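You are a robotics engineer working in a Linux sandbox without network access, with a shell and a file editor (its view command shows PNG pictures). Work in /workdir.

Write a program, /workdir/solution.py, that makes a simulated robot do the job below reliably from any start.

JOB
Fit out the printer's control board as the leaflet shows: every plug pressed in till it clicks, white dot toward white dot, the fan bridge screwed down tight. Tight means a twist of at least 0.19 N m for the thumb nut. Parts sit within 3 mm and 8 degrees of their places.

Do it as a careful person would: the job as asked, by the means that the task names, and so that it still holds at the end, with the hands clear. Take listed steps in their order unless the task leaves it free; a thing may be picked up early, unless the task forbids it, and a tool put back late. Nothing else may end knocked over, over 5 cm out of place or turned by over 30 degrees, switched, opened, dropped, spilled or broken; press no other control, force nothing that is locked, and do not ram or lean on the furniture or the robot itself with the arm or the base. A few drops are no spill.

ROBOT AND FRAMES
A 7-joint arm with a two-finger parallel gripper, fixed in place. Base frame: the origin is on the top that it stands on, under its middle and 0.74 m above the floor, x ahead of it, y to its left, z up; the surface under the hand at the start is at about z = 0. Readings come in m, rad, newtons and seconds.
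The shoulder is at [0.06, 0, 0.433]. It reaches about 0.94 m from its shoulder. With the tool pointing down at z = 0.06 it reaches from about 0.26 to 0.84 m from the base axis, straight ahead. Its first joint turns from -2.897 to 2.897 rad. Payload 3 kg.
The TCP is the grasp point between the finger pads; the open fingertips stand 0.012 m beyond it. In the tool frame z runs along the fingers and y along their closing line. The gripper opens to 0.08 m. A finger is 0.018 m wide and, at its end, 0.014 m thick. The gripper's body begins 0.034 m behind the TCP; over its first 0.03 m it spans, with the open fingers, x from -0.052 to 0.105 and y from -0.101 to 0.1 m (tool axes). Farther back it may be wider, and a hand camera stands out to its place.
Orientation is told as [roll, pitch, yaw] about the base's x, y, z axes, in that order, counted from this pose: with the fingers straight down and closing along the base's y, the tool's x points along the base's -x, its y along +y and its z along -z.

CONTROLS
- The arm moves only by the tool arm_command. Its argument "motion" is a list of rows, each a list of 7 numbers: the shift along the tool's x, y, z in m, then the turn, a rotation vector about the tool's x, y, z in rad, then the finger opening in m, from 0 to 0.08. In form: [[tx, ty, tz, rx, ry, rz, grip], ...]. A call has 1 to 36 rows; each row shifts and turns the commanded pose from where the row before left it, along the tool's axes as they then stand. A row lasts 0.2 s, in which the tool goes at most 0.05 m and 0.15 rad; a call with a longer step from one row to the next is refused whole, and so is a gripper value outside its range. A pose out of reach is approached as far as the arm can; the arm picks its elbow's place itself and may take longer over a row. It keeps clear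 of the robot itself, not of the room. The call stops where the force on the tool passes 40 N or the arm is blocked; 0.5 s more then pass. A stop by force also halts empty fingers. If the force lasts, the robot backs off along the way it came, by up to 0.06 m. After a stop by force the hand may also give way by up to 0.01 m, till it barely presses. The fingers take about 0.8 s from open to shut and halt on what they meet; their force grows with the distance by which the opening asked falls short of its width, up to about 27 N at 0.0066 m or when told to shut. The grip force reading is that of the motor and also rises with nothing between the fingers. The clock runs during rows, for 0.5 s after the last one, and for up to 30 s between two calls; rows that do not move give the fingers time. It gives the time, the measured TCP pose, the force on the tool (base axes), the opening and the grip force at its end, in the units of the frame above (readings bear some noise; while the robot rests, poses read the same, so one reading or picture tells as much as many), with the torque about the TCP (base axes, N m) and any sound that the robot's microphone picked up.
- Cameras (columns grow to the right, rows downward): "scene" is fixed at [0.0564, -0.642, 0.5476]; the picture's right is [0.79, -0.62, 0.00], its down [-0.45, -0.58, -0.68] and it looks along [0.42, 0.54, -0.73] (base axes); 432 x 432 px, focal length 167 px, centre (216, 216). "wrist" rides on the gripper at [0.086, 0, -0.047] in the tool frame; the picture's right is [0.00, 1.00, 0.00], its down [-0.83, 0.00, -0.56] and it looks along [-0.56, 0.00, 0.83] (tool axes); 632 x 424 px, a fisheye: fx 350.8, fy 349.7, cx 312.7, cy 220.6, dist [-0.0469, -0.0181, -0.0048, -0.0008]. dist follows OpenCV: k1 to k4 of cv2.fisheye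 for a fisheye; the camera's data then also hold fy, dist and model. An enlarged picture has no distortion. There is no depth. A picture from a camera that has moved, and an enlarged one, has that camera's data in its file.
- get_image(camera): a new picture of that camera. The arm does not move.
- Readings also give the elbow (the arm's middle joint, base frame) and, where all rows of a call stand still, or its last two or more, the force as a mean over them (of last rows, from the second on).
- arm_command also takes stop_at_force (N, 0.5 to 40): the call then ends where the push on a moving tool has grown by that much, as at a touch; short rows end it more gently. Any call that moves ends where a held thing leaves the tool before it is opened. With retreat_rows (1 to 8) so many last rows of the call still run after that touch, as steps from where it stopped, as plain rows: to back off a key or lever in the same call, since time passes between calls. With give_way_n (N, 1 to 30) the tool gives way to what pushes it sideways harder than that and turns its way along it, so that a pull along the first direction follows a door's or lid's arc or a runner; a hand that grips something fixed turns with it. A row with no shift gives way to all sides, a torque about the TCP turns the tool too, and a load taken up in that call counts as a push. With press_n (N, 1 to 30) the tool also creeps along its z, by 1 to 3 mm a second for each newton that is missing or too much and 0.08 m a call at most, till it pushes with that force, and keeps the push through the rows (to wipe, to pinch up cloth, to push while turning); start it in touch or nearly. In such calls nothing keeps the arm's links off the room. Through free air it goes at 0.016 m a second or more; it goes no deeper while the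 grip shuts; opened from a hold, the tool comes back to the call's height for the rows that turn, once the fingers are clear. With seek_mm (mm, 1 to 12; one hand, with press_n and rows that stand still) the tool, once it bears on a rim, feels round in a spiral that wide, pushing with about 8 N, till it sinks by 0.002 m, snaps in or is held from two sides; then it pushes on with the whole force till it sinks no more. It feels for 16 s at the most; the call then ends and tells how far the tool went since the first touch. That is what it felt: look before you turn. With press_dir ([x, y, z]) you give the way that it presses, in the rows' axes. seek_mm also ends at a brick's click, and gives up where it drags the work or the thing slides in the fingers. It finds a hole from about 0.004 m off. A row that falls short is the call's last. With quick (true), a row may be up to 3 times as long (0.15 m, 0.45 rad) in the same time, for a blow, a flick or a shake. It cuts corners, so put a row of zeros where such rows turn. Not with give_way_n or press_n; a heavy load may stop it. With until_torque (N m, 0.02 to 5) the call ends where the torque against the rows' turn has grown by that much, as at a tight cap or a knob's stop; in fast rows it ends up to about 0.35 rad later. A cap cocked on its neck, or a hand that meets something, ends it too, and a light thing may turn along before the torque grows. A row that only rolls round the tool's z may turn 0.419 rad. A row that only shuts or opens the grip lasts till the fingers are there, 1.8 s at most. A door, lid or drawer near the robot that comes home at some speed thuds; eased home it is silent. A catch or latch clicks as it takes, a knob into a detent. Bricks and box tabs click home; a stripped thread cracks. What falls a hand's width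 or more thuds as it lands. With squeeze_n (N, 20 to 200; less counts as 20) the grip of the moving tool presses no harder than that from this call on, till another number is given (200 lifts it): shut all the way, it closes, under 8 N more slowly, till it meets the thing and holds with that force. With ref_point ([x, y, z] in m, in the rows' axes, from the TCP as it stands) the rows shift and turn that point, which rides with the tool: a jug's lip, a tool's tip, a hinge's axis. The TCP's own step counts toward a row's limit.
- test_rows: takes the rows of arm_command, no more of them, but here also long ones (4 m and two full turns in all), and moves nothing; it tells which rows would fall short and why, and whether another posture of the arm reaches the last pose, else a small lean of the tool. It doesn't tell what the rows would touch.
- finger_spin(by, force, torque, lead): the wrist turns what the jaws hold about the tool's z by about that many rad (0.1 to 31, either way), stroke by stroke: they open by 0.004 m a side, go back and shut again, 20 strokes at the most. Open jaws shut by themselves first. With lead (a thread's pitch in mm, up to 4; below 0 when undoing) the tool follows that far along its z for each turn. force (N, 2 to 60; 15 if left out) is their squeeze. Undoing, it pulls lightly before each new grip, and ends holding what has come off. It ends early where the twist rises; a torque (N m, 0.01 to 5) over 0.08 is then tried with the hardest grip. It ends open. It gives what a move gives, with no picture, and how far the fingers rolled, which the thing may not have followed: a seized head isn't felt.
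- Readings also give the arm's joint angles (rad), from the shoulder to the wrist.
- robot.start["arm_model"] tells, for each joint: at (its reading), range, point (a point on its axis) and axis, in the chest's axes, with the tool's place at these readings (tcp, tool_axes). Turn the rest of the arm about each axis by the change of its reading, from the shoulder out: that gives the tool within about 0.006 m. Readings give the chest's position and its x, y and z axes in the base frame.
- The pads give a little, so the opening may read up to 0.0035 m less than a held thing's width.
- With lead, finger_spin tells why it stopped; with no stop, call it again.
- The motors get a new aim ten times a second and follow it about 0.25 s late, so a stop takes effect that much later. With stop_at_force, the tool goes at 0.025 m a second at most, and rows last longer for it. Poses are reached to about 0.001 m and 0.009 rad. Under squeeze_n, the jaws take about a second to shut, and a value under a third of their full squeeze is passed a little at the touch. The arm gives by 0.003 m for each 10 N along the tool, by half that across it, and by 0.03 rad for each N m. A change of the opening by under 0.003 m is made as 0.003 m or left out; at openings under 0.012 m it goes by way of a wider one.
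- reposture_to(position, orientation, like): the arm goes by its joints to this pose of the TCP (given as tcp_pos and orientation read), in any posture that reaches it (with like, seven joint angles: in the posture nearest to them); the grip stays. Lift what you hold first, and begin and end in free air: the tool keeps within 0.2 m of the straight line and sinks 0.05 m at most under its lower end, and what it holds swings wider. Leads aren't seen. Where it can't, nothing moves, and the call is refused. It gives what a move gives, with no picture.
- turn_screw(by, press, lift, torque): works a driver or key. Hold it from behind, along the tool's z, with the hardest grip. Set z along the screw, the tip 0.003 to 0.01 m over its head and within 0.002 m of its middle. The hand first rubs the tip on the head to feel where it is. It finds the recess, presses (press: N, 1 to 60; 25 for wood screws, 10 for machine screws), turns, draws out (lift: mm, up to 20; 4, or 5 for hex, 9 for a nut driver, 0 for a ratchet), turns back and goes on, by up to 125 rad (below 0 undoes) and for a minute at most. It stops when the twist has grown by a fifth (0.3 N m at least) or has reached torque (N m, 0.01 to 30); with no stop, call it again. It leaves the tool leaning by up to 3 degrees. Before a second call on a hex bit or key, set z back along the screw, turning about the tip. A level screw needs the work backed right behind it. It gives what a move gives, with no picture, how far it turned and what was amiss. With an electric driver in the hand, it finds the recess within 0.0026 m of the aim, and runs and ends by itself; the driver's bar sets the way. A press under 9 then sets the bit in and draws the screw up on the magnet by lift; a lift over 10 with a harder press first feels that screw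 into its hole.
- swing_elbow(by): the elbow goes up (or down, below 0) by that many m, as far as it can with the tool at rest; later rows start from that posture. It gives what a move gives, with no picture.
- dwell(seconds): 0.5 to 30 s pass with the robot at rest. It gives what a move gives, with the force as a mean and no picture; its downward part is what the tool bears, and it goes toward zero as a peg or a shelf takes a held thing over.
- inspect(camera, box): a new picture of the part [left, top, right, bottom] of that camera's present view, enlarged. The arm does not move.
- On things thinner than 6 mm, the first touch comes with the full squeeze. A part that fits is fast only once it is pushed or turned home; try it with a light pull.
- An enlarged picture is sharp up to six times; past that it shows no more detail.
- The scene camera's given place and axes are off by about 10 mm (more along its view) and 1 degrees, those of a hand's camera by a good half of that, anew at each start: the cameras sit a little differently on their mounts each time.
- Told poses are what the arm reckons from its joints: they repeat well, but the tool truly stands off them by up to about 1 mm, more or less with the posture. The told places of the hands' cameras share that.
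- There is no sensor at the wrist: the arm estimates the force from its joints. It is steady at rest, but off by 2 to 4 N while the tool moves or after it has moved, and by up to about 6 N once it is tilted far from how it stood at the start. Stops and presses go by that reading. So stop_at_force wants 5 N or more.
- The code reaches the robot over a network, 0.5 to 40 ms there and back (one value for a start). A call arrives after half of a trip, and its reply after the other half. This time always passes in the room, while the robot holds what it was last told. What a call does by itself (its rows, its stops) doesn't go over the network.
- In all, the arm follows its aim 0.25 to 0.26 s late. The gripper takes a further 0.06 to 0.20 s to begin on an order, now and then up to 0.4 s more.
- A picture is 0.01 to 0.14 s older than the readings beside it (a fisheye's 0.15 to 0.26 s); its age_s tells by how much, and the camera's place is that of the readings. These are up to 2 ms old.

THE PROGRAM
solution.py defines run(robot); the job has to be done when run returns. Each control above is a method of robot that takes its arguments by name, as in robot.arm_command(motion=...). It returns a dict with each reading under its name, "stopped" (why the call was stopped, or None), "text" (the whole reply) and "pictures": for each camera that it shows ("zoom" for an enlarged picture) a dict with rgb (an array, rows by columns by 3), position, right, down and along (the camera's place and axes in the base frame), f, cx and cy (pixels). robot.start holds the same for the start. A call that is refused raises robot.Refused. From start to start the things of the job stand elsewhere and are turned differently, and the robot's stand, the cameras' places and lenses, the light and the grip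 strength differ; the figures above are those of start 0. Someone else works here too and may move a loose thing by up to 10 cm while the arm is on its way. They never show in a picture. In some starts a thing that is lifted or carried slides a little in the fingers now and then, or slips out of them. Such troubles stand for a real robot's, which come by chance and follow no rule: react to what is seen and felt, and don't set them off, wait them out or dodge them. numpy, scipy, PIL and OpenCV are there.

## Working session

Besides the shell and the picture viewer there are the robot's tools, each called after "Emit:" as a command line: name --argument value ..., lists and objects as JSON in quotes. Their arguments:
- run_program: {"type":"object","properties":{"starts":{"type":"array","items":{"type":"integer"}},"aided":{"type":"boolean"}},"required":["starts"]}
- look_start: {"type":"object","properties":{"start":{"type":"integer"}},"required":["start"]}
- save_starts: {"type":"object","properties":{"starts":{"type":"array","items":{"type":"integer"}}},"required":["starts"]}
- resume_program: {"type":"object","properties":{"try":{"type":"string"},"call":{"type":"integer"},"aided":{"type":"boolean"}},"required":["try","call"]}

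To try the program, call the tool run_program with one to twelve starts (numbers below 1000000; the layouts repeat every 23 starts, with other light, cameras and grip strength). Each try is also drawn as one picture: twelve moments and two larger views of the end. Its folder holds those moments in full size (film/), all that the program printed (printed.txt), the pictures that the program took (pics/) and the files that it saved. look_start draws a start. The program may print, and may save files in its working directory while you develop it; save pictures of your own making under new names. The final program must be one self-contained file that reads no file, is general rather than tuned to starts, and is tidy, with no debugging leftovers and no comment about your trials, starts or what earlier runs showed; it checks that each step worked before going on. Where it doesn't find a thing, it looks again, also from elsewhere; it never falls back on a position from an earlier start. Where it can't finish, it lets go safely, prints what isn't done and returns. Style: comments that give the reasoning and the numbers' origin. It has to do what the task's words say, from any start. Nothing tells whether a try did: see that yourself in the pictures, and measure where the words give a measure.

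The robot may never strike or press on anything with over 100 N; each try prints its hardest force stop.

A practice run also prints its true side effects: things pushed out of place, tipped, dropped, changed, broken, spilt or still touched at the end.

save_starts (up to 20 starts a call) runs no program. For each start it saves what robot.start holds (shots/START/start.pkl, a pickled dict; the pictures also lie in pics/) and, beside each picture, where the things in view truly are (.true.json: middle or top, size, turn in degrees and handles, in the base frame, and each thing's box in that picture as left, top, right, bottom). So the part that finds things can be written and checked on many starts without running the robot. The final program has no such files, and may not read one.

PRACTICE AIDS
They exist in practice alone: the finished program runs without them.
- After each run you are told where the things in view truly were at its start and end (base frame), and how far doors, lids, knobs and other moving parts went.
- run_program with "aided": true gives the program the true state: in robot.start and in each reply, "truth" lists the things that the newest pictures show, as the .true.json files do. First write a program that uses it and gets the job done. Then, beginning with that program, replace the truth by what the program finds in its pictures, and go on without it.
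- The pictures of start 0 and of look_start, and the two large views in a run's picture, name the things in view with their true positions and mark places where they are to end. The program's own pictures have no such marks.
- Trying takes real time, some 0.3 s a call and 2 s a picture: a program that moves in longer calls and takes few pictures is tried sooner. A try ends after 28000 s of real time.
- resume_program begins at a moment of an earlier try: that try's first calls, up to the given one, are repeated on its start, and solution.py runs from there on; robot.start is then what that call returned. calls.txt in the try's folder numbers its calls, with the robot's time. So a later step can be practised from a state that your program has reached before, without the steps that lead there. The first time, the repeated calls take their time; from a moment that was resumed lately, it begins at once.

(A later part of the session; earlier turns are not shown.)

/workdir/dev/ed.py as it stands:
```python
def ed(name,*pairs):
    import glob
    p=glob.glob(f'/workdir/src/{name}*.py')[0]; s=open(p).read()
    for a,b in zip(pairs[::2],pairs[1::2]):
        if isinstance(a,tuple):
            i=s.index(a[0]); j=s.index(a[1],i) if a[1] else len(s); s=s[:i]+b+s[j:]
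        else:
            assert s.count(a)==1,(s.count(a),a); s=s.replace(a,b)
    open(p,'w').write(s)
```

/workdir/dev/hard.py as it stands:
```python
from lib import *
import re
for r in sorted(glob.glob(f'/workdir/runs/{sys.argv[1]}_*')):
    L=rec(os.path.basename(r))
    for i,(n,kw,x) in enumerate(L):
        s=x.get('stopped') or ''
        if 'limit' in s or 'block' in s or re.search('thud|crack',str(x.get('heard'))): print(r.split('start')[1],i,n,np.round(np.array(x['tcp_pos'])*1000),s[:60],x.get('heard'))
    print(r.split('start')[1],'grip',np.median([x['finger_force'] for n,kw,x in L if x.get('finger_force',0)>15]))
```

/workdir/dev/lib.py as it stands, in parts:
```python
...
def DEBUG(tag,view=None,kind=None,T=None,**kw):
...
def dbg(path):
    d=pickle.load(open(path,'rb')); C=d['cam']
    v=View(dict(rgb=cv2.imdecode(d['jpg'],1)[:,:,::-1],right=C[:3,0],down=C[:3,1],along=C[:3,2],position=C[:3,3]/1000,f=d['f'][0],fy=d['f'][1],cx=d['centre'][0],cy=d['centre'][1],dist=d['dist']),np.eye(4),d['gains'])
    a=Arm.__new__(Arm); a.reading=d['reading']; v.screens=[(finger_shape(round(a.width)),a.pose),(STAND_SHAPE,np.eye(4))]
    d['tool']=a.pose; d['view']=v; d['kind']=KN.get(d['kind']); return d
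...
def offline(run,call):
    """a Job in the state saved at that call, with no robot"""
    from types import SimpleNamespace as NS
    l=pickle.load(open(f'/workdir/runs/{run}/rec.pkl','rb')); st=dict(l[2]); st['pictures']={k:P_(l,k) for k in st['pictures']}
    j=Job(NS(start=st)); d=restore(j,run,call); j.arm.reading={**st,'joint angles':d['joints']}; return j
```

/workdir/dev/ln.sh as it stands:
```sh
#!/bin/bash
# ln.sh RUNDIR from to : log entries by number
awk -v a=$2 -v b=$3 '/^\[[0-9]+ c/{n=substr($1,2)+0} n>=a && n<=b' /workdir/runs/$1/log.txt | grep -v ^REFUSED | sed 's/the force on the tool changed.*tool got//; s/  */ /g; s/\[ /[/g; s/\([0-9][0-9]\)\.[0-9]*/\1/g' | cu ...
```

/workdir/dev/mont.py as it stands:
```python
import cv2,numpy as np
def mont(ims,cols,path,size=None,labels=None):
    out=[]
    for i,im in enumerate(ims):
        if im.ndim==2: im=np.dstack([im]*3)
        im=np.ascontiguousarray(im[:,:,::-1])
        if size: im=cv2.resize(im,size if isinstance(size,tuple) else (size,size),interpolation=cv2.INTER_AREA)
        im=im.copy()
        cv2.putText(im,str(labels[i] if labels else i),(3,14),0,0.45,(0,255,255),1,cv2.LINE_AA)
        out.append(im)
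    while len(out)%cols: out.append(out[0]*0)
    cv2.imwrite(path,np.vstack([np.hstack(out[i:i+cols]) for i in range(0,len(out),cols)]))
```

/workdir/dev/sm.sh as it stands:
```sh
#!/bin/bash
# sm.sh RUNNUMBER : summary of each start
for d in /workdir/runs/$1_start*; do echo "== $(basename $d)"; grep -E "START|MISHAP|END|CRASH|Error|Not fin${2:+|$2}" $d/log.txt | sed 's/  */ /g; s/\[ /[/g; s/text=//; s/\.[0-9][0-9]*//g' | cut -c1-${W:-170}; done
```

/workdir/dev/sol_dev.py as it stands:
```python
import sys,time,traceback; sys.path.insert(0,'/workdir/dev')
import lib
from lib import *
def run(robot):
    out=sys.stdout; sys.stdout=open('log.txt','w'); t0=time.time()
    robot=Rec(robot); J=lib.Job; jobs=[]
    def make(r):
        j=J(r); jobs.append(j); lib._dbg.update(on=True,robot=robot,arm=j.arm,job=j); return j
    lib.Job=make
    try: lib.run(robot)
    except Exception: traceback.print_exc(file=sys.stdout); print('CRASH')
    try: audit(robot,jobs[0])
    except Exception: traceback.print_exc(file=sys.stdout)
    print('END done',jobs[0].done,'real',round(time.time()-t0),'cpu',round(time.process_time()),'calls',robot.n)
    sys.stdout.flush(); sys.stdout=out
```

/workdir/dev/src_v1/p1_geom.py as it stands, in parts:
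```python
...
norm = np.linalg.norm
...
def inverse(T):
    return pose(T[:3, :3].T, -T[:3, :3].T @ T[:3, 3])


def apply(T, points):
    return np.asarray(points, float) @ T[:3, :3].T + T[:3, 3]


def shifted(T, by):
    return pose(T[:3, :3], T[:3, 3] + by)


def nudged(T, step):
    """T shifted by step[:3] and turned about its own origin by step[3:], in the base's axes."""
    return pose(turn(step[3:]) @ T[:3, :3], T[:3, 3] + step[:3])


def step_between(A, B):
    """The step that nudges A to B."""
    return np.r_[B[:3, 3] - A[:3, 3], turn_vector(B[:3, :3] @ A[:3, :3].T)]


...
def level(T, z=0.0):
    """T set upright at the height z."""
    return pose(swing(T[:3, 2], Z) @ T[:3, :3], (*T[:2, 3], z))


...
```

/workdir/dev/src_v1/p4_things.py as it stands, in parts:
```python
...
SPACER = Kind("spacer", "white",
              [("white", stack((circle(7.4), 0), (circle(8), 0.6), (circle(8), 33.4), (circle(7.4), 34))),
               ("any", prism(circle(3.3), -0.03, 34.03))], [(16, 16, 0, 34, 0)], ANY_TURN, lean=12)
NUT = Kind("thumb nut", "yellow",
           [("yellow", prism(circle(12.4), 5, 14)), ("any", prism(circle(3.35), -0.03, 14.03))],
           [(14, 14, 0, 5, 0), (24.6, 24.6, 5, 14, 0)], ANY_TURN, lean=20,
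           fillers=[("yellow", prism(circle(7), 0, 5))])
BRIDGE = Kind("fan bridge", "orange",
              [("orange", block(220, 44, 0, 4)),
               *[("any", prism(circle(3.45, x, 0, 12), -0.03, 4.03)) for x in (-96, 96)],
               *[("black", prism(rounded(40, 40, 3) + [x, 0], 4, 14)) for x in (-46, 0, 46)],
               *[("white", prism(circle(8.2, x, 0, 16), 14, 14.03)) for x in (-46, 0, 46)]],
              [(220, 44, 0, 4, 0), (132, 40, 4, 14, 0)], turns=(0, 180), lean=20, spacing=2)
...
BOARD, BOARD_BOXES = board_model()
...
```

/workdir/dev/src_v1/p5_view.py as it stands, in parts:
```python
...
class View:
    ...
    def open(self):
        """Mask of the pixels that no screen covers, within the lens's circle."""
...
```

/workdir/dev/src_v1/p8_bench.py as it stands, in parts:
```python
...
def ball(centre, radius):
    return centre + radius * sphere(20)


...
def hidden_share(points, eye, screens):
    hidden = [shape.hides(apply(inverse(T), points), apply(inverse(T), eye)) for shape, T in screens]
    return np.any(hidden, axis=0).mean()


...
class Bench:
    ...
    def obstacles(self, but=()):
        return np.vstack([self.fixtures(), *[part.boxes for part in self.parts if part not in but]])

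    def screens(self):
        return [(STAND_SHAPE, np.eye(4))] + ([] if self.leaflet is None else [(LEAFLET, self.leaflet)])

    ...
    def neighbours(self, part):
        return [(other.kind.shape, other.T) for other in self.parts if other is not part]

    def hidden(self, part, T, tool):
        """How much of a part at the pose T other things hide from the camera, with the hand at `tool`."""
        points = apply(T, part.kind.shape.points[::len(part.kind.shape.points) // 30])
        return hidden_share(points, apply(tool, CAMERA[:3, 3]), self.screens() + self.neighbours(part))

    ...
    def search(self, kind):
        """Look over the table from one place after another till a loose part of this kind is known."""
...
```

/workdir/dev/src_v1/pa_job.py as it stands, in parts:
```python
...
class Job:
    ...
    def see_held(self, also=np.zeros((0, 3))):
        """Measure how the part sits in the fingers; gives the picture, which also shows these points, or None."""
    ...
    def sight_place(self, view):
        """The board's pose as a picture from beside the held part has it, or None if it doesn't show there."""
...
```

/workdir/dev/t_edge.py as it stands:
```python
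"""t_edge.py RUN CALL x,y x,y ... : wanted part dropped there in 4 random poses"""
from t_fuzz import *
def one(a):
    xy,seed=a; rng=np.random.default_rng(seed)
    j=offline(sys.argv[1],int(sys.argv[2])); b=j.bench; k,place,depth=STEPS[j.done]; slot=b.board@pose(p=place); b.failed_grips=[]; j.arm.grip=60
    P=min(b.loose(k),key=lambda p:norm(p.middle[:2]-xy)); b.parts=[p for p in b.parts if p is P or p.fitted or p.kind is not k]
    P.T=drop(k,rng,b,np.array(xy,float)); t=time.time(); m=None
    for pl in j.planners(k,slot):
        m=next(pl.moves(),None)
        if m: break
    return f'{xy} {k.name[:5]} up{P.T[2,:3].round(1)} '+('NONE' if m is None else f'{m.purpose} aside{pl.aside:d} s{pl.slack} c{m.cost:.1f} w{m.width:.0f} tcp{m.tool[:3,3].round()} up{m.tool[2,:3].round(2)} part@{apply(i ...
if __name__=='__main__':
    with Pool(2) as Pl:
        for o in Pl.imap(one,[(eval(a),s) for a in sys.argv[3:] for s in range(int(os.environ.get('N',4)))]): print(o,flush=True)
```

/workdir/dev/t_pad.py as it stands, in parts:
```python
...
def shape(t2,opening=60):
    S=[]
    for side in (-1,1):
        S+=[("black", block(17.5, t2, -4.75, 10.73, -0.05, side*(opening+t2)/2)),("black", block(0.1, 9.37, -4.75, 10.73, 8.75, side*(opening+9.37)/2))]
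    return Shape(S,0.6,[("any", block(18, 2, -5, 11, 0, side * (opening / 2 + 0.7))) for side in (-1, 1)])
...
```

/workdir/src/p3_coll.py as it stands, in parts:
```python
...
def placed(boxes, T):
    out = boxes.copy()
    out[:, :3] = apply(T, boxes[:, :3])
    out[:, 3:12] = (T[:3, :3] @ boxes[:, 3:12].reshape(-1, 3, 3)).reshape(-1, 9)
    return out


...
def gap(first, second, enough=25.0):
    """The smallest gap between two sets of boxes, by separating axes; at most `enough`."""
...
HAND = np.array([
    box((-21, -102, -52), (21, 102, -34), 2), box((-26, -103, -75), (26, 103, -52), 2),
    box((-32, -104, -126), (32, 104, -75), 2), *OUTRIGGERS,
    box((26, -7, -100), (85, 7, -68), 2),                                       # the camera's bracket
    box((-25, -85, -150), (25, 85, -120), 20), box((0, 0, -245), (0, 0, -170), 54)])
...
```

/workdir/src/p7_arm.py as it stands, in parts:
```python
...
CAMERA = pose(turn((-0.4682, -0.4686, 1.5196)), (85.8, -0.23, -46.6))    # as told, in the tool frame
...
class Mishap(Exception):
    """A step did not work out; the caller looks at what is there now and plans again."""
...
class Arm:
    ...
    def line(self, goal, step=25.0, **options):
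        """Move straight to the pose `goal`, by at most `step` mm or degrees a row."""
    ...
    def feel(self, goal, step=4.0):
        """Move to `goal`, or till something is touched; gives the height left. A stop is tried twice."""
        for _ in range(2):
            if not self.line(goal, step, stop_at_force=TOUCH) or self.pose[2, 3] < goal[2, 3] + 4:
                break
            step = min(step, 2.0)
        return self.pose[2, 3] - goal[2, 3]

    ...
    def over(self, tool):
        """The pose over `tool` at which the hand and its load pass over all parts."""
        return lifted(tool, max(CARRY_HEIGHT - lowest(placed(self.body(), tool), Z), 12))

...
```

```bash
cd /workdir/dev; python - <<'E'
from ed import ed
ed('p9', '''        grid = np.array([(u, 0, w) for u in range(-8, 9, 2) for w in range(-18, 3, 2)], float)
        step = 6 if self.slack else 12
''', '''        step, aside, depth = (6, 14, 5) if self.slack else (12, 8, 8)
        grid = np.array([(u, 0, w) for u in range(-aside, aside + 1, 2) for w in range(-10 - aside, 3, 2)], float)
''', '''min(along.min() + 8, 0)]      # the tips reach the middle, or 8 mm deep''', '''min(along.min() + depth, 0)]      # the tips reach the middle or that deep''',
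'costs[strays > strays[i] - 3] = math.inf', 'costs[strays > strays[i] - (1 if self.slack else 3)] = math.inf',
'''    nearer to what the part lies on, or touch it.''', '''    nearer to what the part lies on, or touch it, and take it by a corner.''')
E
python t_edge.py 035_start37 396 164,41 160,41 157,30; grep -h "refit green" ../runs/035_start37/log.txt ../runs/033_start14/log.txt | grep "\[1[56]" | cut -c1-100
```

```text
(164, 41) green up[1. 0. 0.] lay aside0 s0.0 c15.1 w22 tcp[173.  42.  19.] up[-0.59  0.   -0.81] part@[-0. -0. 15.] tr[60, 24] t1
(164, 41) green up[1. 0. 0.] shift aside0 s1.5 c22.7 w19 tcp[173.  43.  20.] up[-0.59 -0.   -0.81] part@[ 0.  1. 16.] tr[60, 25] t13
(164, 41) green up[-1.  0.  0.] lay aside0 s0.0 c13.8 w22 tcp[167.  42.  22.] up[ 0.84  0.   -0.54] part@[-10.   0.  11.] tr[27, 60] t1
(164, 41) green up[ 0. -1.  0.] shift aside0 s1.5 c22.1 w17 tcp[173.  43.  20.] up[-0.59  0.   -0.81] part@[-0.  1. 16.] tr[60, 25] t11
(160, 41) green up[1. 0. 0.] NONE t23
(160, 41) green up[1. 0. 0.] shift aside0 s1.5 c24.5 w19 tcp[172.  44.  21.] up[-0.59 -0.   -0.81] part@[-2.  1. 18.] tr[60, 23] t13
(160, 41) green up[-1.  0.  0.] NONE t23
(160, 41) green up[ 0. -1.  0.] NONE t20
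(157, 30) green up[1. 0. 0.] NONE t23
(157, 30) green up[1. 0. 0.] NONE t23
(157, 30) green up[-1.  0.  0.] NONE t23
(157, 30) green up[ 0. -1.  0.] NONE t20
[236 c402] refit green plug [165.1  39.9   7.2] up [ 1. -0.  0.] ratings=[1.76 1.76] dot=0 change=[-
[244 c408] refit green plug [166.3  40.7   7.2] up [1. 0. 0.] ratings=[1.75 1.75] dot=0 change=[ 1.0
```

```bash
cd /workdir/dev; cat > t_hid.py <<'E'
from lib import *
import re
for d in sorted(glob.glob('/workdir/runs/03[345]_*')):
    run=d.split('/')[-1]; S=sorted(int(os.path.basename(f)[:-4]) for f in glob.glob(d+'/state/*.pkl')); out=[]
    log=open(d+'/log.txt').read().splitlines()
    for i,l in enumerate(log):
        m=re.match(r'\[(\d+) c(\d+)\] held',l)
        if not m or not any('lineup' in x for x in log[i+1:i+4]): continue
        ch=np.array(re.search(r'change=\[(.*?)\]',l).group(1).split(),float)
        if 'fuse' not in l and norm(ch[:3])<2 and norm(ch[3:5])<3: continue
        D=dbg(f'{d}/dbg/{int(m.group(1)):03d}.pkl'); j=offline(run,max(s for s in S if s<=int(m.group(2)))); b=j.bench; k=D['kind']
        pts=apply(D['T'],k.shape.points[::len(k.shape.points)//30]); sc=[(BOARD,b.board)]+[(p.kind.shape,p.T) for p in b.parts if p.fitted]
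        out.append('%s h%.2f r%.2f %.1fmm %.1fd'%(k.name[:3],hidden_share(pts,D['view'].eye,sc),max(D['kw']['ratings']),norm(ch[:3]),norm(ch[3:])))
    print(run[2:],' | '.join(out))
E
python t_hid.py
```

```text
3_start14 blu h0.00 r1.35 1.0mm 3.0d | blu h0.00 r1.35 1.0mm 4.6d | blu h0.00 r1.31 1.0mm 3.5d | red h0.00 r1.49 0.3mm 0.2d | red h0.00 r1.39 0.1mm 0.1d | yel h0.00 r1.60 0.5mm 0.2d | yel h0.00 r1.62 0.2mm 0.2d
3_start26 blu h0.00 r1.39 3.1mm 1.1d | blu h0.00 r1.50 2.2mm 0.4d | red h0.00 r1.70 0.3mm 0.3d | red h0.00 r1.55 0.6mm 0.1d | yel h0.00 r1.69 0.4mm 0.2d | yel h0.22 r1.54 0.9mm 0.6d
3_start30 red h0.00 r1.69 0.7mm 0.1d | red h0.00 r1.45 0.3mm 0.2d | yel h0.00 r1.71 0.1mm 0.1d | yel h0.22 r1.55 0.5mm 0.2d | wir h0.29 r1.15 3.7mm 5.3d
3_start31 
3_start35 blu h0.45 r1.14 1.1mm 3.2d | red h0.00 r1.46 0.5mm 0.1d | red h0.00 r1.55 0.3mm 0.1d | yel h0.00 r1.60 0.5mm 0.2d | yel h0.00 r1.49 0.8mm 0.1d | wir h0.00 r1.30 1.8mm 5.0d
3_start36 red h0.00 r1.49 0.4mm 0.2d | red h0.00 r1.42 0.4mm 0.2d | yel h0.00 r1.56 0.7mm 0.1d | yel h1.00 r1.49 0.7mm 0.1d
4_start27 red h0.00 r1.44 0.4mm 0.3d | red h0.00 r1.49 0.5mm 0.3d | yel h0.00 r1.58 0.4mm 0.4d | yel h1.00 r0.35 0.5mm 0.2d
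4_start38 red h0.00 r1.63 0.5mm 0.1d | red h0.00 r1.61 0.2mm 0.2d | yel h0.00 r1.66 0.2mm 0.2d | yel h0.00 r1.41 0.5mm 0.1d
4_start39 blu h0.00 r1.24 1.4mm 4.6d | gre h0.00 r1.37 2.1mm 2.3d | red h0.00 r1.50 0.5mm 0.1d | red h0.00 r1.49 0.7mm 0.1d | yel h0.00 r1.60 0.7mm 0.2d | yel h0.69 r0.37 20.5mm 45.1d
4_start40 red h0.00 r1.61 0.4mm 0.4d | red h0.00 r1.54 0.2mm 0.4d | yel h0.00 r1.63 0.5mm 0.5d | yel h0.00 r1.46 0.6mm 0.1d
4_start41 blu h0.06 r1.14 1.9mm 4.7d | red h0.00 r1.44 0.4mm 0.4d | red h0.00 r1.35 0.5mm 0.4d | yel h0.00 r1.65 0.4mm 0.1d | yel h0.75 r0.49 0.8mm 0.1d
4_start42 red h0.00 r1.58 0.8mm 0.2d | red h0.00 r1.60 0.2mm 0.1d | yel h0.00 r1.63 0.3mm 0.3d | yel h0.00 r1.59 0.2mm 0.1d | fir h0.00 r1.46 2.8mm 1.2d | fir h0.00 r1.45 3.0mm 1.9d | fir h0.00 r1.35 10.2mm 11.5d | fir h0.00 r1.43 9.0mm 12.6d
4_start43 red h0.00 r1.56 0.4mm 0.4d | red h0.00 r1.30 0.7mm 0.3d | yel h0.00 r1.51 0.4mm 0.2d | yel h0.00 r1.46 0.2mm 0.1d
4_start44 gre h0.06 r0.91 3.9mm 8.7d | red h0.00 r1.59 0.3mm 0.2d | red h0.00 r1.57 0.3mm 0.2d | yel h0.00 r1.71 0.4mm 0.2d | yel h0.75 r0.54 0.3mm 0.1d
4_start45 red h0.00 r1.60 0.5mm 0.4d | red h0.00 r1.54 0.2mm 0.2d | yel h0.00 r1.57 0.5mm 0.1d | yel h1.00 r1.18 0.5mm 0.8d
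4_start69 red h0.00 r1.48 0.6mm 0.3d | red h0.00 r1.56 0.7mm 0.1d | yel h0.00 r1.67 0.7mm 0.5d | yel h0.00 r1.70 0.3mm 0.3d
5_start27 red h0.00 r1.51 0.3mm 0.2d | red h0.00 r1.44 0.4mm 0.2d | yel h0.00 r1.57 0.2mm 0.2d | yel h1.00 r1.59 0.2mm 0.2d
5_start29 gre h0.00 r1.30 2.2mm 1.8d | red h0.00 r1.72 0.8mm 0.4d | red h0.00 r1.72 0.5mm 0.2d | yel h0.00 r1.67 0.6mm 0.2d | yel h0.00 r1.76 0.3mm 0.1d
5_start37 blu h0.00 r1.29 1.5mm 3.1d | gol h0.23 r1.00 0.6mm 3.5d | red h0.00 r1.69 0.2mm 0.2d | red h0.00 r1.60 0.3mm 0.2d | yel h0.00 r1.64 0.3mm 0.2d | yel h0.00 r1.60 0.4mm 0.4d
5_start39 blu h0.00 r1.25 1.8mm 5.4d | red h0.00 r1.50 0.3mm 0.1d | red h0.00 r1.34 0.6mm 0.2d | yel h0.00 r1.55 0.8mm 0.3d | yel h0.91 r0.39 23.3mm 45.2d | wir h0.00 r1.16 2.5mm 9.7d
5_start42 red h0.00 r1.60 0.6mm 0.1d | red h0.00 r1.48 0.7mm 0.1d | yel h0.00 r1.64 0.6mm 0.1d | yel h0.22 r1.29 0.8mm 1.0d
5_start44 red h0.00 r1.60 0.3mm 0.6d | red h0.00 r1.57 0.6mm 0.7d | yel h0.00 r1.68 0.5mm 0.2d | yel h0.69 r0.82 0.3mm 0.0d
```

```bash
cd /workdir/dev; python - <<'E'
from ed import ed
ed('p8', '''        return hidden_share(points, apply(tool, CAMERA[:3, 3]), self.screens() + self.neighbours(part))
''', '''        screens = [*self.screens(), *self.neighbours(part), (BOARD, self.board)]
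        return hidden_share(points, apply(tool, CAMERA[:3, 3]), screens)
''')
ed('p9', '''                    cost += 10 * max(0, self.bench.hidden(self.part, goal, goal @ move.grasp) - 0.5)
''', '''                    above = shifted(goal, 10 * Z)
                    cost += 10 * max(0, self.bench.hidden(self.part, above, above @ move.grasp) - 0.5)
''')
ed('pa', '''        results = []
        for a in (0, -12''', '''        if self.bench.hidden(self.part, tool @ self.in_hand, tool) > 0.5:      # such a look would only mislead
            self.part.T = tool @ self.in_hand
            return view
        results = []
        for a in (0, -12''',
'''    def line_up(self, move, depth):''', '''    def hand_room(self, move, depth):
        """The hand's gap to everything when the part, as it now sits in the fingers, is half way in."""
        return gap(placed(HAND, shifted(move.goal, depth / 2 * Z) @ inverse(self.in_hand)), self.bench.obstacles())

    def line_up(self, move, depth):''',
('''        place, sighted = inverse(bench.board) @ move.goal, False''', '''        return home
'''), '''        place, board = inverse(bench.board) @ move.goal, bench.board
        home = move.goal @ inverse(self.in_hand)
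        arm.line(arm.over(home))
        for height in (depth + 9, depth + 3):
            # Each correction goes with a step down, as the joints stick in moves of a millimetre.
            if arm.feel(shifted(home, height * Z)) > 3:
                raise Mishap("something is in the way over the board")
            view = self.see_held(ball(move.goal[:3, 3], 36))
            if self.hand_room(move, depth) < -2:        # more than the boxes' padding
                raise Mishap(f"the {self.part.kind.name} has slid in the fingers")
            sighted = None if view is None else self.sight_place(view)
            board = board if sighted is None else sighted
            true_home = board @ place @ inverse(self.in_hand)
            DEBUG("lineup", room=self.hand_room(move, depth), off=step_between(arm.pose, shifted(true_home, height * Z)) * [1, 1, 1, 57, 57, 57], lag=step_between(arm.pose, arm.aim) * [1, 1, 1, 57, 57, 57])
            home = nudged(true_home, 0.5 * step_between(arm.pose, arm.aim) * [1, 1, 0, 1, 1, 1])
        if board is bench.board and self.part.kind in (SPACER, BRIDGE, NUT):    # no click tells that these are right
            raise Mishap("the board isn't where it was")
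''',
'''        if distance > 3 or angle > 6:
''', '''        if distance > 3 or angle > 6 or self.hand_room(move, depth) < 0:
''',
'''            if not shifts:
                raise Mishap(f"the {self.part.kind.name} didn't find its socket")''', '''            if not shifts or left > depth + 4:
                raise Mishap(f"the {self.part.kind.name} didn't find its socket")''',
'''            arm.line(shifted(there, (depth + 3) * Z))
''', '''            arm.feel(shifted(there, (depth + 3) * Z))
''',
'''        part.T = level(move.goal, planner.slot[2, 3])
''', '''        if left > depth + 5:
            raise Mishap("something is in the way over the board")
        part.T = level(move.goal, planner.slot[2, 3])
''')
E
grep -h "\] enter" ../runs/03[345]*/log.txt | sed -E 's/.*left=([-0-9.]+).*/\1/' | sort -n | awk '{a[int($1+100)-100]++} END{for(k in a) print k,a[k]}' | sort -n | tr '\n' ';'; echo; for d in ../runs/03[345]*; do grep -B4 "\] enter" $d/log.txt | grep -A4 "held thumb" | grep "\] enter" | sed -E 's/.*left=([-0-9.]+).*/\1/' ; done | tr '\n' ' '
```

```text
-2 16;-1 57;0 72;1 22;2 16;3 48;4 65;5 49;6 13;7 7;9 3;43 2;44 1;
0.92 1.19 0.36 1.56 0.28 1.31 -0.7 0.89 0.1 1.7 0.82 0.67 0.13 2.37 0.88 0.5 1.08 0.07 0.64 0.47 0.87 0.79 0.38 0.42 0.42 0.12 0.74 1.21 0.52 0.2 1.08 0.26 0.52 1.04 1.64 0.45 0.67 1.57 
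```

```bash
cd /workdir; python dev/build.py final dev/tmp_final.py && python dev/lint.py dev/tmp_final.py; cd dev; timeout 500 python t_fuzz.py 40 2>&1 | tail -8; cd ..; python dev/build.py dev
```

```text
2353 lines
unused {'run', '__init__'}
score undefined {'tests', 'frame', 'views'}
look_at unused {'camera'}
!! 23 25_start14 green plu base[127  64   8] board[ 264 -258] up[0. 1. 0.]: NONE r=93 t=22
fails 1
```

Emit:
run_program --starts '[105,106,102,108,31,37]' --aided true

```text
start 105: the program ran to its end; ended at 372 s after 224 calls; force stops 0; side effects: none; picture: runs/038_start105/film.png
truly, at the start (base frame, m): fan bridge middle [0.472, 0.235, 0.007], turned -135.0 degrees; white spacer middle [0.485, 0.335, 0.017], turned 26.0 degrees; white spacer middle [0.569, 0.367, 0.017], turned -10.0 degrees; blue motor driver middle [0.675, 0.226, 0.011], turned 73.0 degrees; blue motor driver middle [0.835, 0.221, 0.008], turned -134.0 degrees; blue motor driver middle [0.778, 0.296, 0.012], turned -28.0 degrees; blue motor driver middle [0.444, 0.363, 0.008], turned 78.0 degrees; gold motor driver middle [0.543, 0.451, 0.008], turned 61.0 degrees; green terminal plug middle [0.322, 0.131, 0.008], turned -173.0 degrees; green terminal plug middle [0.363, 0.227, 0.008], turned 76.0 degrees; green terminal plug middle [0.288, 0.297, 0.008], turned -108.0 degrees; red fuse middle [0.435, 0.095, 0.007], turned -128.0 degrees; yellow fuse middle [0.377, -0.107, 0.009], turned -66.0 degrees; orange relay middle [0.647, 0.262, 0.009], turned -47.0 degrees; wireless module middle [0.338, -0.133, 0.026], turned -115.0 degrees; teal firmware stick middle [0.286, -0.081, 0.027], turned -115.0 degrees
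truly, at the end (base frame, m): fan bridge middle [0.472, 0.235, 0.007], turned -135.0 degrees; white spacer middle [0.485, 0.335, 0.017], turned 26.0 degrees; white spacer middle [0.569, 0.367, 0.017], turned -10.0 degrees; blue motor driver middle [0.636, 0.162, 0.023], turned -135.0 degrees; blue motor driver middle [0.613, 0.139, 0.023], turned -135.0 degrees; blue motor driver middle [0.878, 0.293, 0.008], turned 105.0 degrees; blue motor driver middle [0.59, 0.117, 0.023], turned -135.0 degrees; gold motor driver middle [0.543, 0.451, 0.008], turned 61.0 degrees; green terminal plug middle [0.322, 0.131, 0.008], turned -173.0 degrees; green terminal plug middle [0.288, 0.297, 0.008], turned -108.0 degrees; red fuse middle [0.435, 0.095, 0.007], turned -128.0 degrees; yellow fuse middle [0.377, -0.107, 0.009], turned -66.0 degrees; orange relay middle [0.647, 0.262, 0.009], turned -47.0 degrees; wireless module middle [0.338, -0.133, 0.026], turned -115.0 degrees; teal firmware stick middle [0.286, -0.081, 0.027], turned -115.0 degrees; thumb nut middle [0.661, 0.439, 0.007], turned 48.0 degrees

start 106: the program ran to its end; ended at 1444 s after 871 calls; force stops 2, the hardest at 40 N; side effects: none; picture: runs/038_start106/film.png
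truly, at the start (base frame, m): fan bridge middle [0.292, 0.169, 0.007], turned 26.0 degrees; white spacer middle [0.67, 0.105, 0.017], turned -138.0 degrees; white spacer middle [0.223, -0.273, 0.017], turned 42.0 degrees; blue motor driver middle [0.716, 0.125, 0.008], turned -80.0 degrees; blue motor driver middle [0.84, 0.154, 0.008], turned -139.0 degrees; blue motor driver middle [0.632, 0.323, 0.014], turned -14.0 degrees; blue motor driver middle [0.528, 0.24, 0.008], turned -91.0 degrees; gold motor driver middle [0.398, 0.354, 0.008], turned -92.0 degrees; green terminal plug middle [0.265, -0.062, 0.014], turned -146.0 degrees; green terminal plug middle [0.164, 0.041, 0.008], turned -67.0 degrees; green terminal plug middle [0.324, 0.064, 0.008], turned 109.0 degrees; red fuse middle [0.442, -0.049, 0.007], turned -137.0 degrees; yellow fuse middle [0.345, -0.246, 0.003], turned 134.0 degrees; orange relay middle [0.454, 0.226, 0.009], turned 21.0 degrees; wireless module middle [0.265, -0.166, 0.026], turned -135.0 degrees; teal firmware stick middle [0.233, -0.099, 0.027], turned -135.0 degrees
truly, at the end (base frame, m): fan bridge middle [0.519, 0.046, 0.052], turned -135.0 degrees; blue motor driver middle [0.52, 0.046, 0.023], turned -136.0 degrees; blue motor driver middle [0.565, 0.091, 0.023], turned -135.0 degrees; green terminal plug middle [0.495, 0.127, 0.022], turned -135.0 degrees; green terminal plug middle [0.513, 0.145, 0.022], turned -135.0 degrees; green terminal plug middle [0.532, 0.164, 0.023], turned -134.0 degrees; red fuse middle [0.475, 0.108, 0.021], turned -135.0 degrees; yellow fuse middle [0.46, 0.092, 0.021], turned -136.0 degrees; orange relay middle [0.44, 0.072, 0.023], turned -135.0 degrees; wireless module middle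 [0.419, 0.051, 0.031], turned -135.0 degrees; teal firmware stick middle [0.4, 0.033, 0.032], turned -135.0 degrees; thumb nut middle [0.588, 0.114, 0.056], turned -45.0 degrees; thumb nut middle [0.452, -0.022, 0.056], turned 44.0 degrees; leaflet middle [0.7, -0.109, 0.133], turned -136.0 degrees; plug holder middle [0.29, -0.092, 0.006], turned -135.0 degrees; driver holder middle [0.675, 0.304, 0.006], turned -148.0 degrees

start 102: the program ran to its end; ended at 739 s after 520 calls; force stops 0; side effects: none; picture: runs/038_start102/film.png
truly, at the start (base frame, m): fan bridge middle [0.067, -0.435, 0.007], turned -90.0 degrees; white spacer middle [0.29, -0.7, 0.017], turned 156.0 degrees; blue motor driver middle [0.391, -0.295, 0.008], turned -98.0 degrees; blue motor driver middle [0.158, -0.303, 0.008], turned 148.0 degrees; blue motor driver middle [0.297, -0.478, 0.011], turned -51.0 degrees; blue motor driver middle [0.174, -0.025, 0.008], turned 46.0 degrees; green terminal plug middle [0.066, -0.649, 0.008], turned 174.0 degrees; green terminal plug middle [0.285, -0.613, 0.008], turned -165.0 degrees; green terminal plug middle [-0.105, -0.638, 0.008], turned 43.0 degrees; red fuse middle [0.204, -0.65, 0.009], turned -95.0 degrees; yellow fuse middle [0.12, -0.484, 0.007], turned 178.0 degrees; wireless module middle [0.157, -0.78, 0.026], turned -101.0 degrees; teal firmware stick middle [0.093, -0.742, 0.027], turned -101.0 degrees; thumb nut middle [0.297, -0.371, 0.007], turned -12.0 degrees; thumb nut middle [-0.02, -0.518, 0.007], turned 36.0 degrees; leaflet middle [0.473, -0.567, 0.133], turned -80.0 degrees
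truly, at the end (base frame, m): fan bridge middle [0.07, -0.377, 0.007], turned -90.0 degrees; white spacer middle [0.026, -0.575, 0.017], turned -57.0 degrees; white spacer middle [0.29, -0.7, 0.017], turned 156.0 degrees; blue motor driver middle [0.235, -0.45, 0.023], turned -90.0 degrees; blue motor driver middle [0.235, -0.418, 0.023], turned -90.0 degrees; blue motor driver middle [0.235, -0.386, 0.023], turned -90.0 degrees; blue motor driver middle [0.235, -0.482, 0.023], turned -90.0 degrees; gold motor driver middle [0.235, -0.514, 0.023], turned -90.0 degrees; green terminal plug middle [0.16, -0.358, 0.022], turned -90.0 degrees; green terminal plug middle [0.445, -0.124, 0.008], turned -166.0 degrees; green terminal plug middle [0.16, -0.384, 0.022], turned -90.0 degrees; red fuse middle [0.204, -0.65, 0.009], turned -95.0 degrees; yellow fuse middle [0.12, -0.484, 0.007], turned 178.0 degrees; orange relay middle [0.056, -0.222, 0.009], turned -59.0 degrees; wireless module middle [0.157, -0.78, 0.026], turned -101.0 degrees; teal firmware stick middle [0.093, -0.742, 0.027], turned -101.0 degrees

start 108: the program ran to its end; ended at 1577 s after 943 calls; force stops 0; side effects: none; picture: runs/038_start108/film.png
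truly, at the start (base frame, m): fan bridge middle [0.426, 0.192, 0.007], turned -132.0 degrees; white spacer middle [0.52, 0.344, 0.017], turned -34.0 degrees; white spacer middle [0.302, 0.021, 0.017], turned 132.0 degrees; blue motor driver middle [0.431, 0.397, 0.008], turned 128.0 degrees; blue motor driver middle [0.661, 0.282, 0.014], turned 121.0 degrees; blue motor driver middle [0.556, 0.281, 0.012], turned -152.0 degrees; blue motor driver middle [0.617, 0.216, 0.01], turned -144.0 degrees; gold motor driver middle [0.373, 0.269, 0.008], turned 154.0 degrees; green terminal plug middle [0.263, 0.134, 0.008], turned 39.0 degrees; green terminal plug middle [0.198, 0.019, 0.008], turned 99.0 degrees; green terminal plug middle [0.4, -0.06, 0.014], turned 79.0 degrees; red fuse middle [0.251, 0.062, 0.003], turned 173.0 degrees; yellow fuse middle [0.332, -0.149, 0.009], turned -62.0 degrees; orange relay middle [0.341, 0.303, 0.009], turned -73.0 degrees; wireless module middle [0.311, -0.199, 0.026], turned -135.0 degrees; teal firmware stick middle [0.279, -0.133, 0.027], turned -135.0 degrees
truly, at the end (base frame, m): fan bridge middle [0.519, 0.046, 0.052], turned -135.0 degrees; blue motor driver middle [0.52, 0.046, 0.023], turned -135.0 degrees; blue motor driver middle [0.565, 0.091, 0.023], turned -135.0 degrees; green terminal plug middle [0.513, 0.145, 0.022], turned -135.0 degrees; green terminal plug middle [0.495, 0.127, 0.022], turned -135.0 degrees; green terminal plug middle [0.532, 0.164, 0.022], turned -135.0 degrees; red fuse middle [0.475, 0.108, 0.021], turned -135.0 degrees; yellow fuse middle [0.46, 0.092, 0.021], turned -136.0 degrees; orange relay middle [0.44, 0.072, 0.023], turned -135.0 degrees; wireless module middle [0.419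, 0.051, 0.031], turned -135.0 degrees; teal firmware stick middle [0.401, 0.033, 0.032], turned -135.0 degrees; thumb nut middle [0.588, 0.114, 0.056], turned -133.0 degrees; thumb nut middle [0.452, -0.022, 0.056], turned 146.0 degrees; leaflet middle [0.605, -0.207, 0.133], turned -143.0 degrees; plug holder middle [0.335, -0.125, 0.006], turned -135.0 degrees; driver holder middle [0.654, 0.326, 0.006], turned -135.0 degrees

start 31: the program ran to its end; ended at 1403 s after 845 calls; force stops 1, the hardest at 40 N; side effects: none; picture: runs/038_start31/film.png
truly, at the start (base frame, m): fan bridge middle [0.393, -0.485, 0.007], turned 141.0 degrees; white spacer middle [0.368, 0.007, 0.017], turned -55.0 degrees; white spacer middle [0.832, -0.349, 0.017], turned 90.0 degrees; blue motor driver middle [0.51, -0.041, 0.008], turned 118.0 degrees; blue motor driver middle [0.274, -0.216, 0.008], turned -105.0 degrees; blue motor driver middle [0.39, 0.092, 0.008], turned -148.0 degrees; blue motor driver middle [0.473, 0.006, 0.008], turned -35.0 degrees; green terminal plug middle [0.498, -0.351, 0.008], turned 138.0 degrees; green terminal plug middle [0.679, -0.237, 0.008], turned 55.0 degrees; green terminal plug middle [0.692, -0.174, 0.008], turned -116.0 degrees; red fuse middle [0.598, -0.147, 0.003], turned 77.0 degrees; yellow fuse middle [0.381, -0.288, 0.003], turned 28.0 degrees; orange relay middle [0.253, -0.268, 0.009], turned 157.0 degrees; wireless module middle [0.667, -0.437, 0.026], turned -42.0 degrees; teal firmware stick middle [0.602, -0.473, 0.027], turned -42.0 degrees; thumb nut middle [0.321, -0.238, 0.007], turned 152.0 degrees
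truly, at the end (base frame, m): fan bridge middle [0.484, -0.152, 0.052], turned 135.0 degrees; blue motor driver middle [0.507, -0.175, 0.023], turned -45.0 degrees; gold motor driver middle [0.53, -0.197, 0.023], turned -45.0 degrees; green terminal plug middle [0.366, -0.14, 0.022], turned -45.0 degrees; green terminal plug middle [0.385, -0.158, 0.022], turned -46.0 degrees; green terminal plug middle [0.403, -0.177, 0.022], turned -45.0 degrees; red fuse middle [0.423, -0.197, 0.021], turned -45.0 degrees; yellow fuse middle [0.438, -0.212, 0.021], turned -44.0 degrees; orange relay middle [0.458, -0.232, 0.023], turned -47.0 degrees; wireless module middle [0.481, -0.254, 0.031], turned -45.0 degrees; teal firmware stick middle [0.498, -0.272, 0.032], turned -45.0 degrees; thumb nut middle [0.416, -0.084, 0.056], turned -172.0 degrees; thumb nut middle [0.552, -0.22, 0.056], turned -168.0 degrees; leaflet middle [0.653, 0.066, 0.133], turned -43.0 degrees; driver holder middle [0.255, -0.014, 0.006], turned -45.0 degrees; plug holder middle [0.591, -0.417, 0.006], turned -42.0 degrees

start 37: the program ran to its end; ended at 1405 s after 859 calls; force stops 1, the hardest at 40 N; side effects: none; picture: runs/038_start37/film.png
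truly, at the start (base frame, m): fan bridge middle [0.292, 0.169, 0.007], turned 26.0 degrees; white spacer middle [0.67, 0.105, 0.017], turned -138.0 degrees; white spacer middle [0.223, -0.273, 0.017], turned 42.0 degrees; blue motor driver middle [0.716, 0.125, 0.008], turned -80.0 degrees; blue motor driver middle [0.84, 0.154, 0.008], turned -139.0 degrees; blue motor driver middle [0.632, 0.323, 0.014], turned -14.0 degrees; blue motor driver middle [0.528, 0.24, 0.008], turned -91.0 degrees; gold motor driver middle [0.398, 0.354, 0.008], turned -92.0 degrees; green terminal plug middle [0.265, -0.062, 0.014], turned -146.0 degrees; green terminal plug middle [0.164, 0.041, 0.008], turned -67.0 degrees; green terminal plug middle [0.324, 0.064, 0.008], turned 109.0 degrees; red fuse middle [0.442, -0.049, 0.007], turned -137.0 degrees; yellow fuse middle [0.345, -0.246, 0.003], turned 134.0 degrees; orange relay middle [0.454, 0.226, 0.009], turned 21.0 degrees; wireless module middle [0.265, -0.166, 0.026], turned -135.0 degrees; teal firmware stick middle [0.233, -0.099, 0.027], turned -135.0 degrees
truly, at the end (base frame, m): fan bridge middle [0.52, 0.046, 0.052], turned -135.0 degrees; blue motor driver middle [0.52, 0.046, 0.023], turned -135.0 degrees; blue motor driver middle [0.565, 0.091, 0.023], turned -135.0 degrees; green terminal plug middle [0.513, 0.146, 0.022], turned -136.0 degrees; green terminal plug middle [0.495, 0.127, 0.022], turned -135.0 degrees; green terminal plug middle [0.532, 0.164, 0.022], turned -135.0 degrees; red fuse middle [0.475, 0.107, 0.021], turned -134.0 degrees; yellow fuse middle [0.459, 0.092, 0.021], turned -134.0 degrees; orange relay middle [0.44, 0.072, 0.023], turned -135.0 degrees; wireless module middle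 [0.419, 0.051, 0.031], turned -135.0 degrees; teal firmware stick middle [0.4, 0.033, 0.032], turned -135.0 degrees; thumb nut middle [0.588, 0.114, 0.056], turned -149.0 degrees; thumb nut middle [0.452, -0.022, 0.056], turned 50.0 degrees; leaflet middle [0.7, -0.109, 0.133], turned -136.0 degrees; plug holder middle [0.29, -0.092, 0.006], turned -135.0 degrees; driver holder middle [0.675, 0.304, 0.006], turned -148.0 degrees
```

```bash
cd /workdir; dev/sm.sh 038 | cut -c1-220; python dev/hard.py 038 | cut -c1-250
```

```text
== 038_start102
[42 c54] START count=[4 1 3 1 1 1 1 1 2 1 2] t=41
[108 c171] MISHAP stopped in row 5: the held thing left the tool; the commanded pose is now the measured one at=[393 -280 61] t=221
[122 c209] MISHAP the held thing left the tool; the commanded pose is now the measured one at=[363 -218 135] t=278
[215 c395] MISHAP the held thing left the tool; the commanded pose is now the measured one at=[366 -260 90] t=558
[273 c496] MISHAP no clear way to the next pose at=[445 -137 83] t=708
[274 c497] MISHAP no clear way to the next pose at=[445 -138. 95] t=709
[275 c498] MISHAP no clear way to the next pose at=[445 -137 107] t=710
[276 c499] MISHAP no clear way to the next pose at=[445 -137 119] t=711
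[277 c500] MISHAP no clear way to the next pose at=[446. -138 131] t=712
[278 c501] MISHAP no clear way to the next pose at=[445 -138 143. ] t=712
[279 c502] MISHAP no clear way to the next pose at=[445 -137 155] t=713
[280 c503] MISHAP no clear way to the next pose at=[445 -137 167] t=714
[281 c504] MISHAP no clear way to the next pose at=[445 -138 179] t=715
[282 c505] MISHAP no clear way to the next pose at=[445 -138 190] t=715
[283 c506] MISHAP no clear way to the next pose at=[446 -137 203] t=716
Not finished, as no clear way to the next pose. Not fitted: green plug, red fuse, yellow fuse, relay, wireless module, firmware stick, spacer, spacer, fan bridge, thumb n
END done 7 real 674 cpu 57 calls 520
== 038_start105
[33 c43] START count=[4 1 3 1 1 1 1 1 2 1 2] t=38
[63 c91] MISHAP the blue driver isn't where it was at=[779 296 82] t=109
[126 c206] MISHAP there is no way to take the blue driver at=[836 277 90] t=303
[129 c212] MISHAP there is no way to take the blue driver at=[837. 278 91] t=334
[132 c217] MISHAP there is no way to take the blue driver at=[836 278 91] t=365
Not finished, as there is no way to take the blue driver. Not fitted: blue driver, gold driver, green plug, green plug, green plug, red fuse, yellow fuse, relay, wireless
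END done 3 real 405 cpu 107 calls 224
== 038_start106
[38 c47] START count=[4 1 3 1 1 1 1 1 2 1 2] t=39
[220 c366] MISHAP the fingers missed the green plug at=[271 -56 21] t=521
[225 c375] MISHAP the green plug isn't where it was at=[269 -58 86] t=533
END done 18 real 1316 cpu 92 calls 871
== 038_start108
[35 c44] START count=[4 1 3 1 1 1 1 1 2 1 2] t=39
[99 c149] MISHAP stopped in row 6: the held thing left the tool; the commanded pose is now the measured one at=[678 141 92] t=205
[147 c240] MISHAP the held thing left the tool; the commanded pose is now the measured one at=[490 226 90] t=351
[408 c703] MISHAP the firmware stick didn't find its socket at=[397 29 63] t=1056
END done 18 real 1378 cpu 103 calls 943
== 038_start31
[39 c52] START count=[4 1 3 1 1 1 1 1 2 1 2] t=49
[278 c474] MISHAP the fingers missed the red fuse at=[599 -148 14. ] t=690
END done 18 real 1255 cpu 89 calls 845
== 038_start37
[44 c53] START count=[4 1 3 1 1 1 1 1 2 1 2] t=39
[317 c537] MISHAP the fingers missed the yellow fuse at=[346 -244 17. ] t=785
END done 18 real 1232 cpu 88 calls 859
102 209 reposture_to [ 364. -219.  135.] the held thing left the tool; the commanded pose is now the  thud
102 grip 27.0
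105 grip 38.0
106 112 arm_command [548. 374.  16.] stopped in row 23: the force on the tool passed its limit at None
106 657 arm_command [419.  51.  46.] stopped in row 3: the force on the tool passed its limit at  snap
106 grip 27.0
108 grip 36.0
31 347 arm_command [ 366. -142.   32.] stopped in row 4: the force on the tool passed its limit at  None
31 grip 43.0
37 568 arm_command [449.  82.  27.] stopped in row 9: the force on the tool passed its limit at  snap
37 grip 28.0
```

```bash
cd /workdir; W=230 dev/ln.sh 038_start105 56 72; echo; W=230 dev/ln.sh 038_start105 112 127; echo;  W=230 dev/ln.sh 038_start102 260 274
```

```text
[56 c80] lineup room=15 off=[-0.07 0.45 0.11 -0.3 0.3 0.24] lag=[-0.15 -0.27 0.59 0.09 -0.02 0.01]
[57 c81] enter left=1.39 off=[0.95 0.69 1.39] force=[3. -0.4 -0.9] heard=
[58 c82] press off=[1.85 0.89 -0.01] force=[-8.8 -2.8 27] heard=snap stopped=None
[59 c87] plugged blue driver [637 162 23] up [0.03 -0. 1. ] ratings=[1.59] off=[1.43 0.12 0.99] lean=1.67 true=[]
[60 c87] DONE blue driver t=104
[61 c87] plan blue driver purpose=lay cost=11 lean=1 width=22 opening=38 tcp=[7.75 -3.95 11] up=[0.09 -0.04 -0.99] d=[196 67]
[62 c91] refit blue driver [781 308 13] up [0.89 0.45 -0.06] ratings=[0.13 0.15] dot=0 change=[10 32 2.18 61 -37 157] settle=1.47
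[63 c91] MISHAP text=the blue driver isn't where it was at=[779 296 82] t=109
[64 c94] scan blobs=['blue [876 297] 225', 'white [630 209] 146']
[65 c95] examine blue driver [877 293 9.9] up [0.99 -0.01 -0.11] ratings=[1.43]
[66 c95] plan blue driver purpose=lay cost=11 lean=0 width=13 opening=29 tcp=[9.14 -1. 23] up=[-0.25 -0.03 -0.97] d=[212 86]
[67 c97] refit blue driver [834 219 9.5] up [1. -0.01 -0.07] ratings=[1.72 1.72] dot=1 change=[-2.44 -2.41 0.71 -0.19 2.06 0.11] settle=-1.34
[68 c97] plan blue driver purpose=lay cost=11 lean=0 width=13 opening=29 tcp=[8.15 -1. 23] up=[-0.23 -0.01 -0.97] d=[2.02 2.12]
[69 c100] grip off=[0.08 -0.47 0.49] width=13 want=13 force=[-1. -0.6 2.1] ff=37
[70 c110] held blue driver [334 348 76] up [1. -0.01 -0.01] ratings=[1.63] change=[-0.67 1.05 0.41 -0. -0.69 0.37]
[71 c110] depth along=0.84 across=1.12
[72 c112] set lean=0 left=0.72 off=[-0.46 0.07 0.72] force=[-0.5 -0.3 1. ]

[112 c190] depth along=1.43 across=0.7
[113 c193] held blue driver [591 116 37] up [0.01 0. 1. ] ratings=[1.45] change=[0.2 0.09 -0.59 -0.07 -0.59 -0.01]
[114 c193] depth along=-0.17 across=0.65
[115 c193] place blue driver [591 116 37] up [0.01 0. 1. ] score=0.69 board=[0.01 -0.62 -0.29 0.13 -0.05 -0.03]
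[116 c193] lineup room=24 off=[-0.24 -0.52 -0.12 0.73 -0.26 -0.16] lag=[0.08 0.38 0.73 0.13 0.16 -0.12]
[117 c195] held blue driver [590 116 31] up [0. -0. 1.] ratings=[1.38] change=[0.37 -0.27 -0.19 -0.06 -0.03 -0.03]
[118 c195] depth along=-0.47 across=0.4
[119 c195] place blue driver [590 116 31] up [0. -0. 1.] score=0.75 board=[0.11 -0.88 -0.5 0.17 -0.12 -0.03]
[120 c195] lineup room=24 off=[0.26 -0.28 0.17 0.11 -0.3 -0.15] lag=[0.1 0.47 0.38 0.07 -0.18 -0.17]
[121 c197] enter left=6.23 off=[0.39 -0.16 6.23] force=[0.2 0.3 0.7] heard=
[122 c198] press off=[0.59 1.04 0.13] force=[0.4 1. 1.1] heard=snap stopped=stopped in row 10: it sank and bears again, or is held from two sides; the commanded pose is now the measured one
[123 c203] plugged blue driver [591 117 23] up [0.04 0. 1. ] ratings=[1.67] off=[0.47 0.31 0.53] lean=2.28 true=[]
[124 c203] DONE blue driver t=274
[125 c206] refit blue driver [878 293 8.4] up [0.99 0.01 -0.11] ratings=[1.76 1.76] dot=0 change=[0.13 0.04 0.22 0.7 -1.1 0.02] settle=-0.4
[126 c206] MISHAP text=there is no way to take the blue driver at=[836 277 90] t=303
[127 c210] scan blobs=[]

[260 c476] lineup room=11 off=[0.62 -0.41 1.08 -0.05 -0.16 0.32] lag=[0.08 -0.35 0.56 0.01 0.04 0.16]
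[261 c478] held green plug [161 -383 32 ] up [-0. -0. 1.] ratings=[1.21 0.87 0.96 0.8 0.58 0.45 0.46] change=[0.3 -0.17 0.06 0.07 0.24 0.19]
[262 c478] depth along=-0.25 across=0.58
[263 c478] place green plug [161 -384 31] up [-0. -0. 1.] score=0.62 board=[0.36 0.01 0.14 -0.07 -0.01 -0.14]
[264 c478] lineup room=11 off=[-0.38 -0.28 -0.6 -0.21 -0.24 -0.01] lag=[-0.54 -0.69 -0.12 -0.04 -0.14 -0.11]
[265 c480] enter left=4.3 off=[0.05 1.42 4.3 ] force=[1. 3.1 2.6] heard=
[266 c481] press off=[0.15 1.72 -0.3 ] force=[1.1 2. 2.8] heard=snap stopped=stopped in row 10: it sank and bears again, or is held from two sides; the commanded pose is now the measured one
[267 c486] plugged green plug [160 -383 22] up [0. 0.01 1. ] ratings=[1.36] off=[0.09 0.63 0.13] lean=0.36 true=[]
[268 c486] DONE green plug t=691
[269 c486] plan green plug purpose=stand cost=6.48 lean=1 width=15 opening=31 tcp=[-0. -11 18] up=[-0.58 0. -0.81] d=[380 166]
[270 c492] refit green plug [443 -126 6.7] up [0.01 -1. -0.01] ratings=[1.68 1.68] dot=1 change=[-1.37 0.31 -0.75 0.68 0.61 0.03] settle=0.95
[271 c492] plan green plug purpose=stand cost=6.16 lean=2 width=15 opening=31 tcp=[-0. -9.7 20] up=[-0.55 0.01 -0.83] d=[2.84 2.37]
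[272 c495] grip off=[-0.56 -0.14 -1.1 ] width=14 want=15 force=[0.4 -1.3 1. ] ff=27
[273 c496] MISHAP text=no clear way to the next pose at=[445 -137 83] t=708
[274 c497] MISHAP text=no clear way to the next pose at=[445 -138 95] t=709
```

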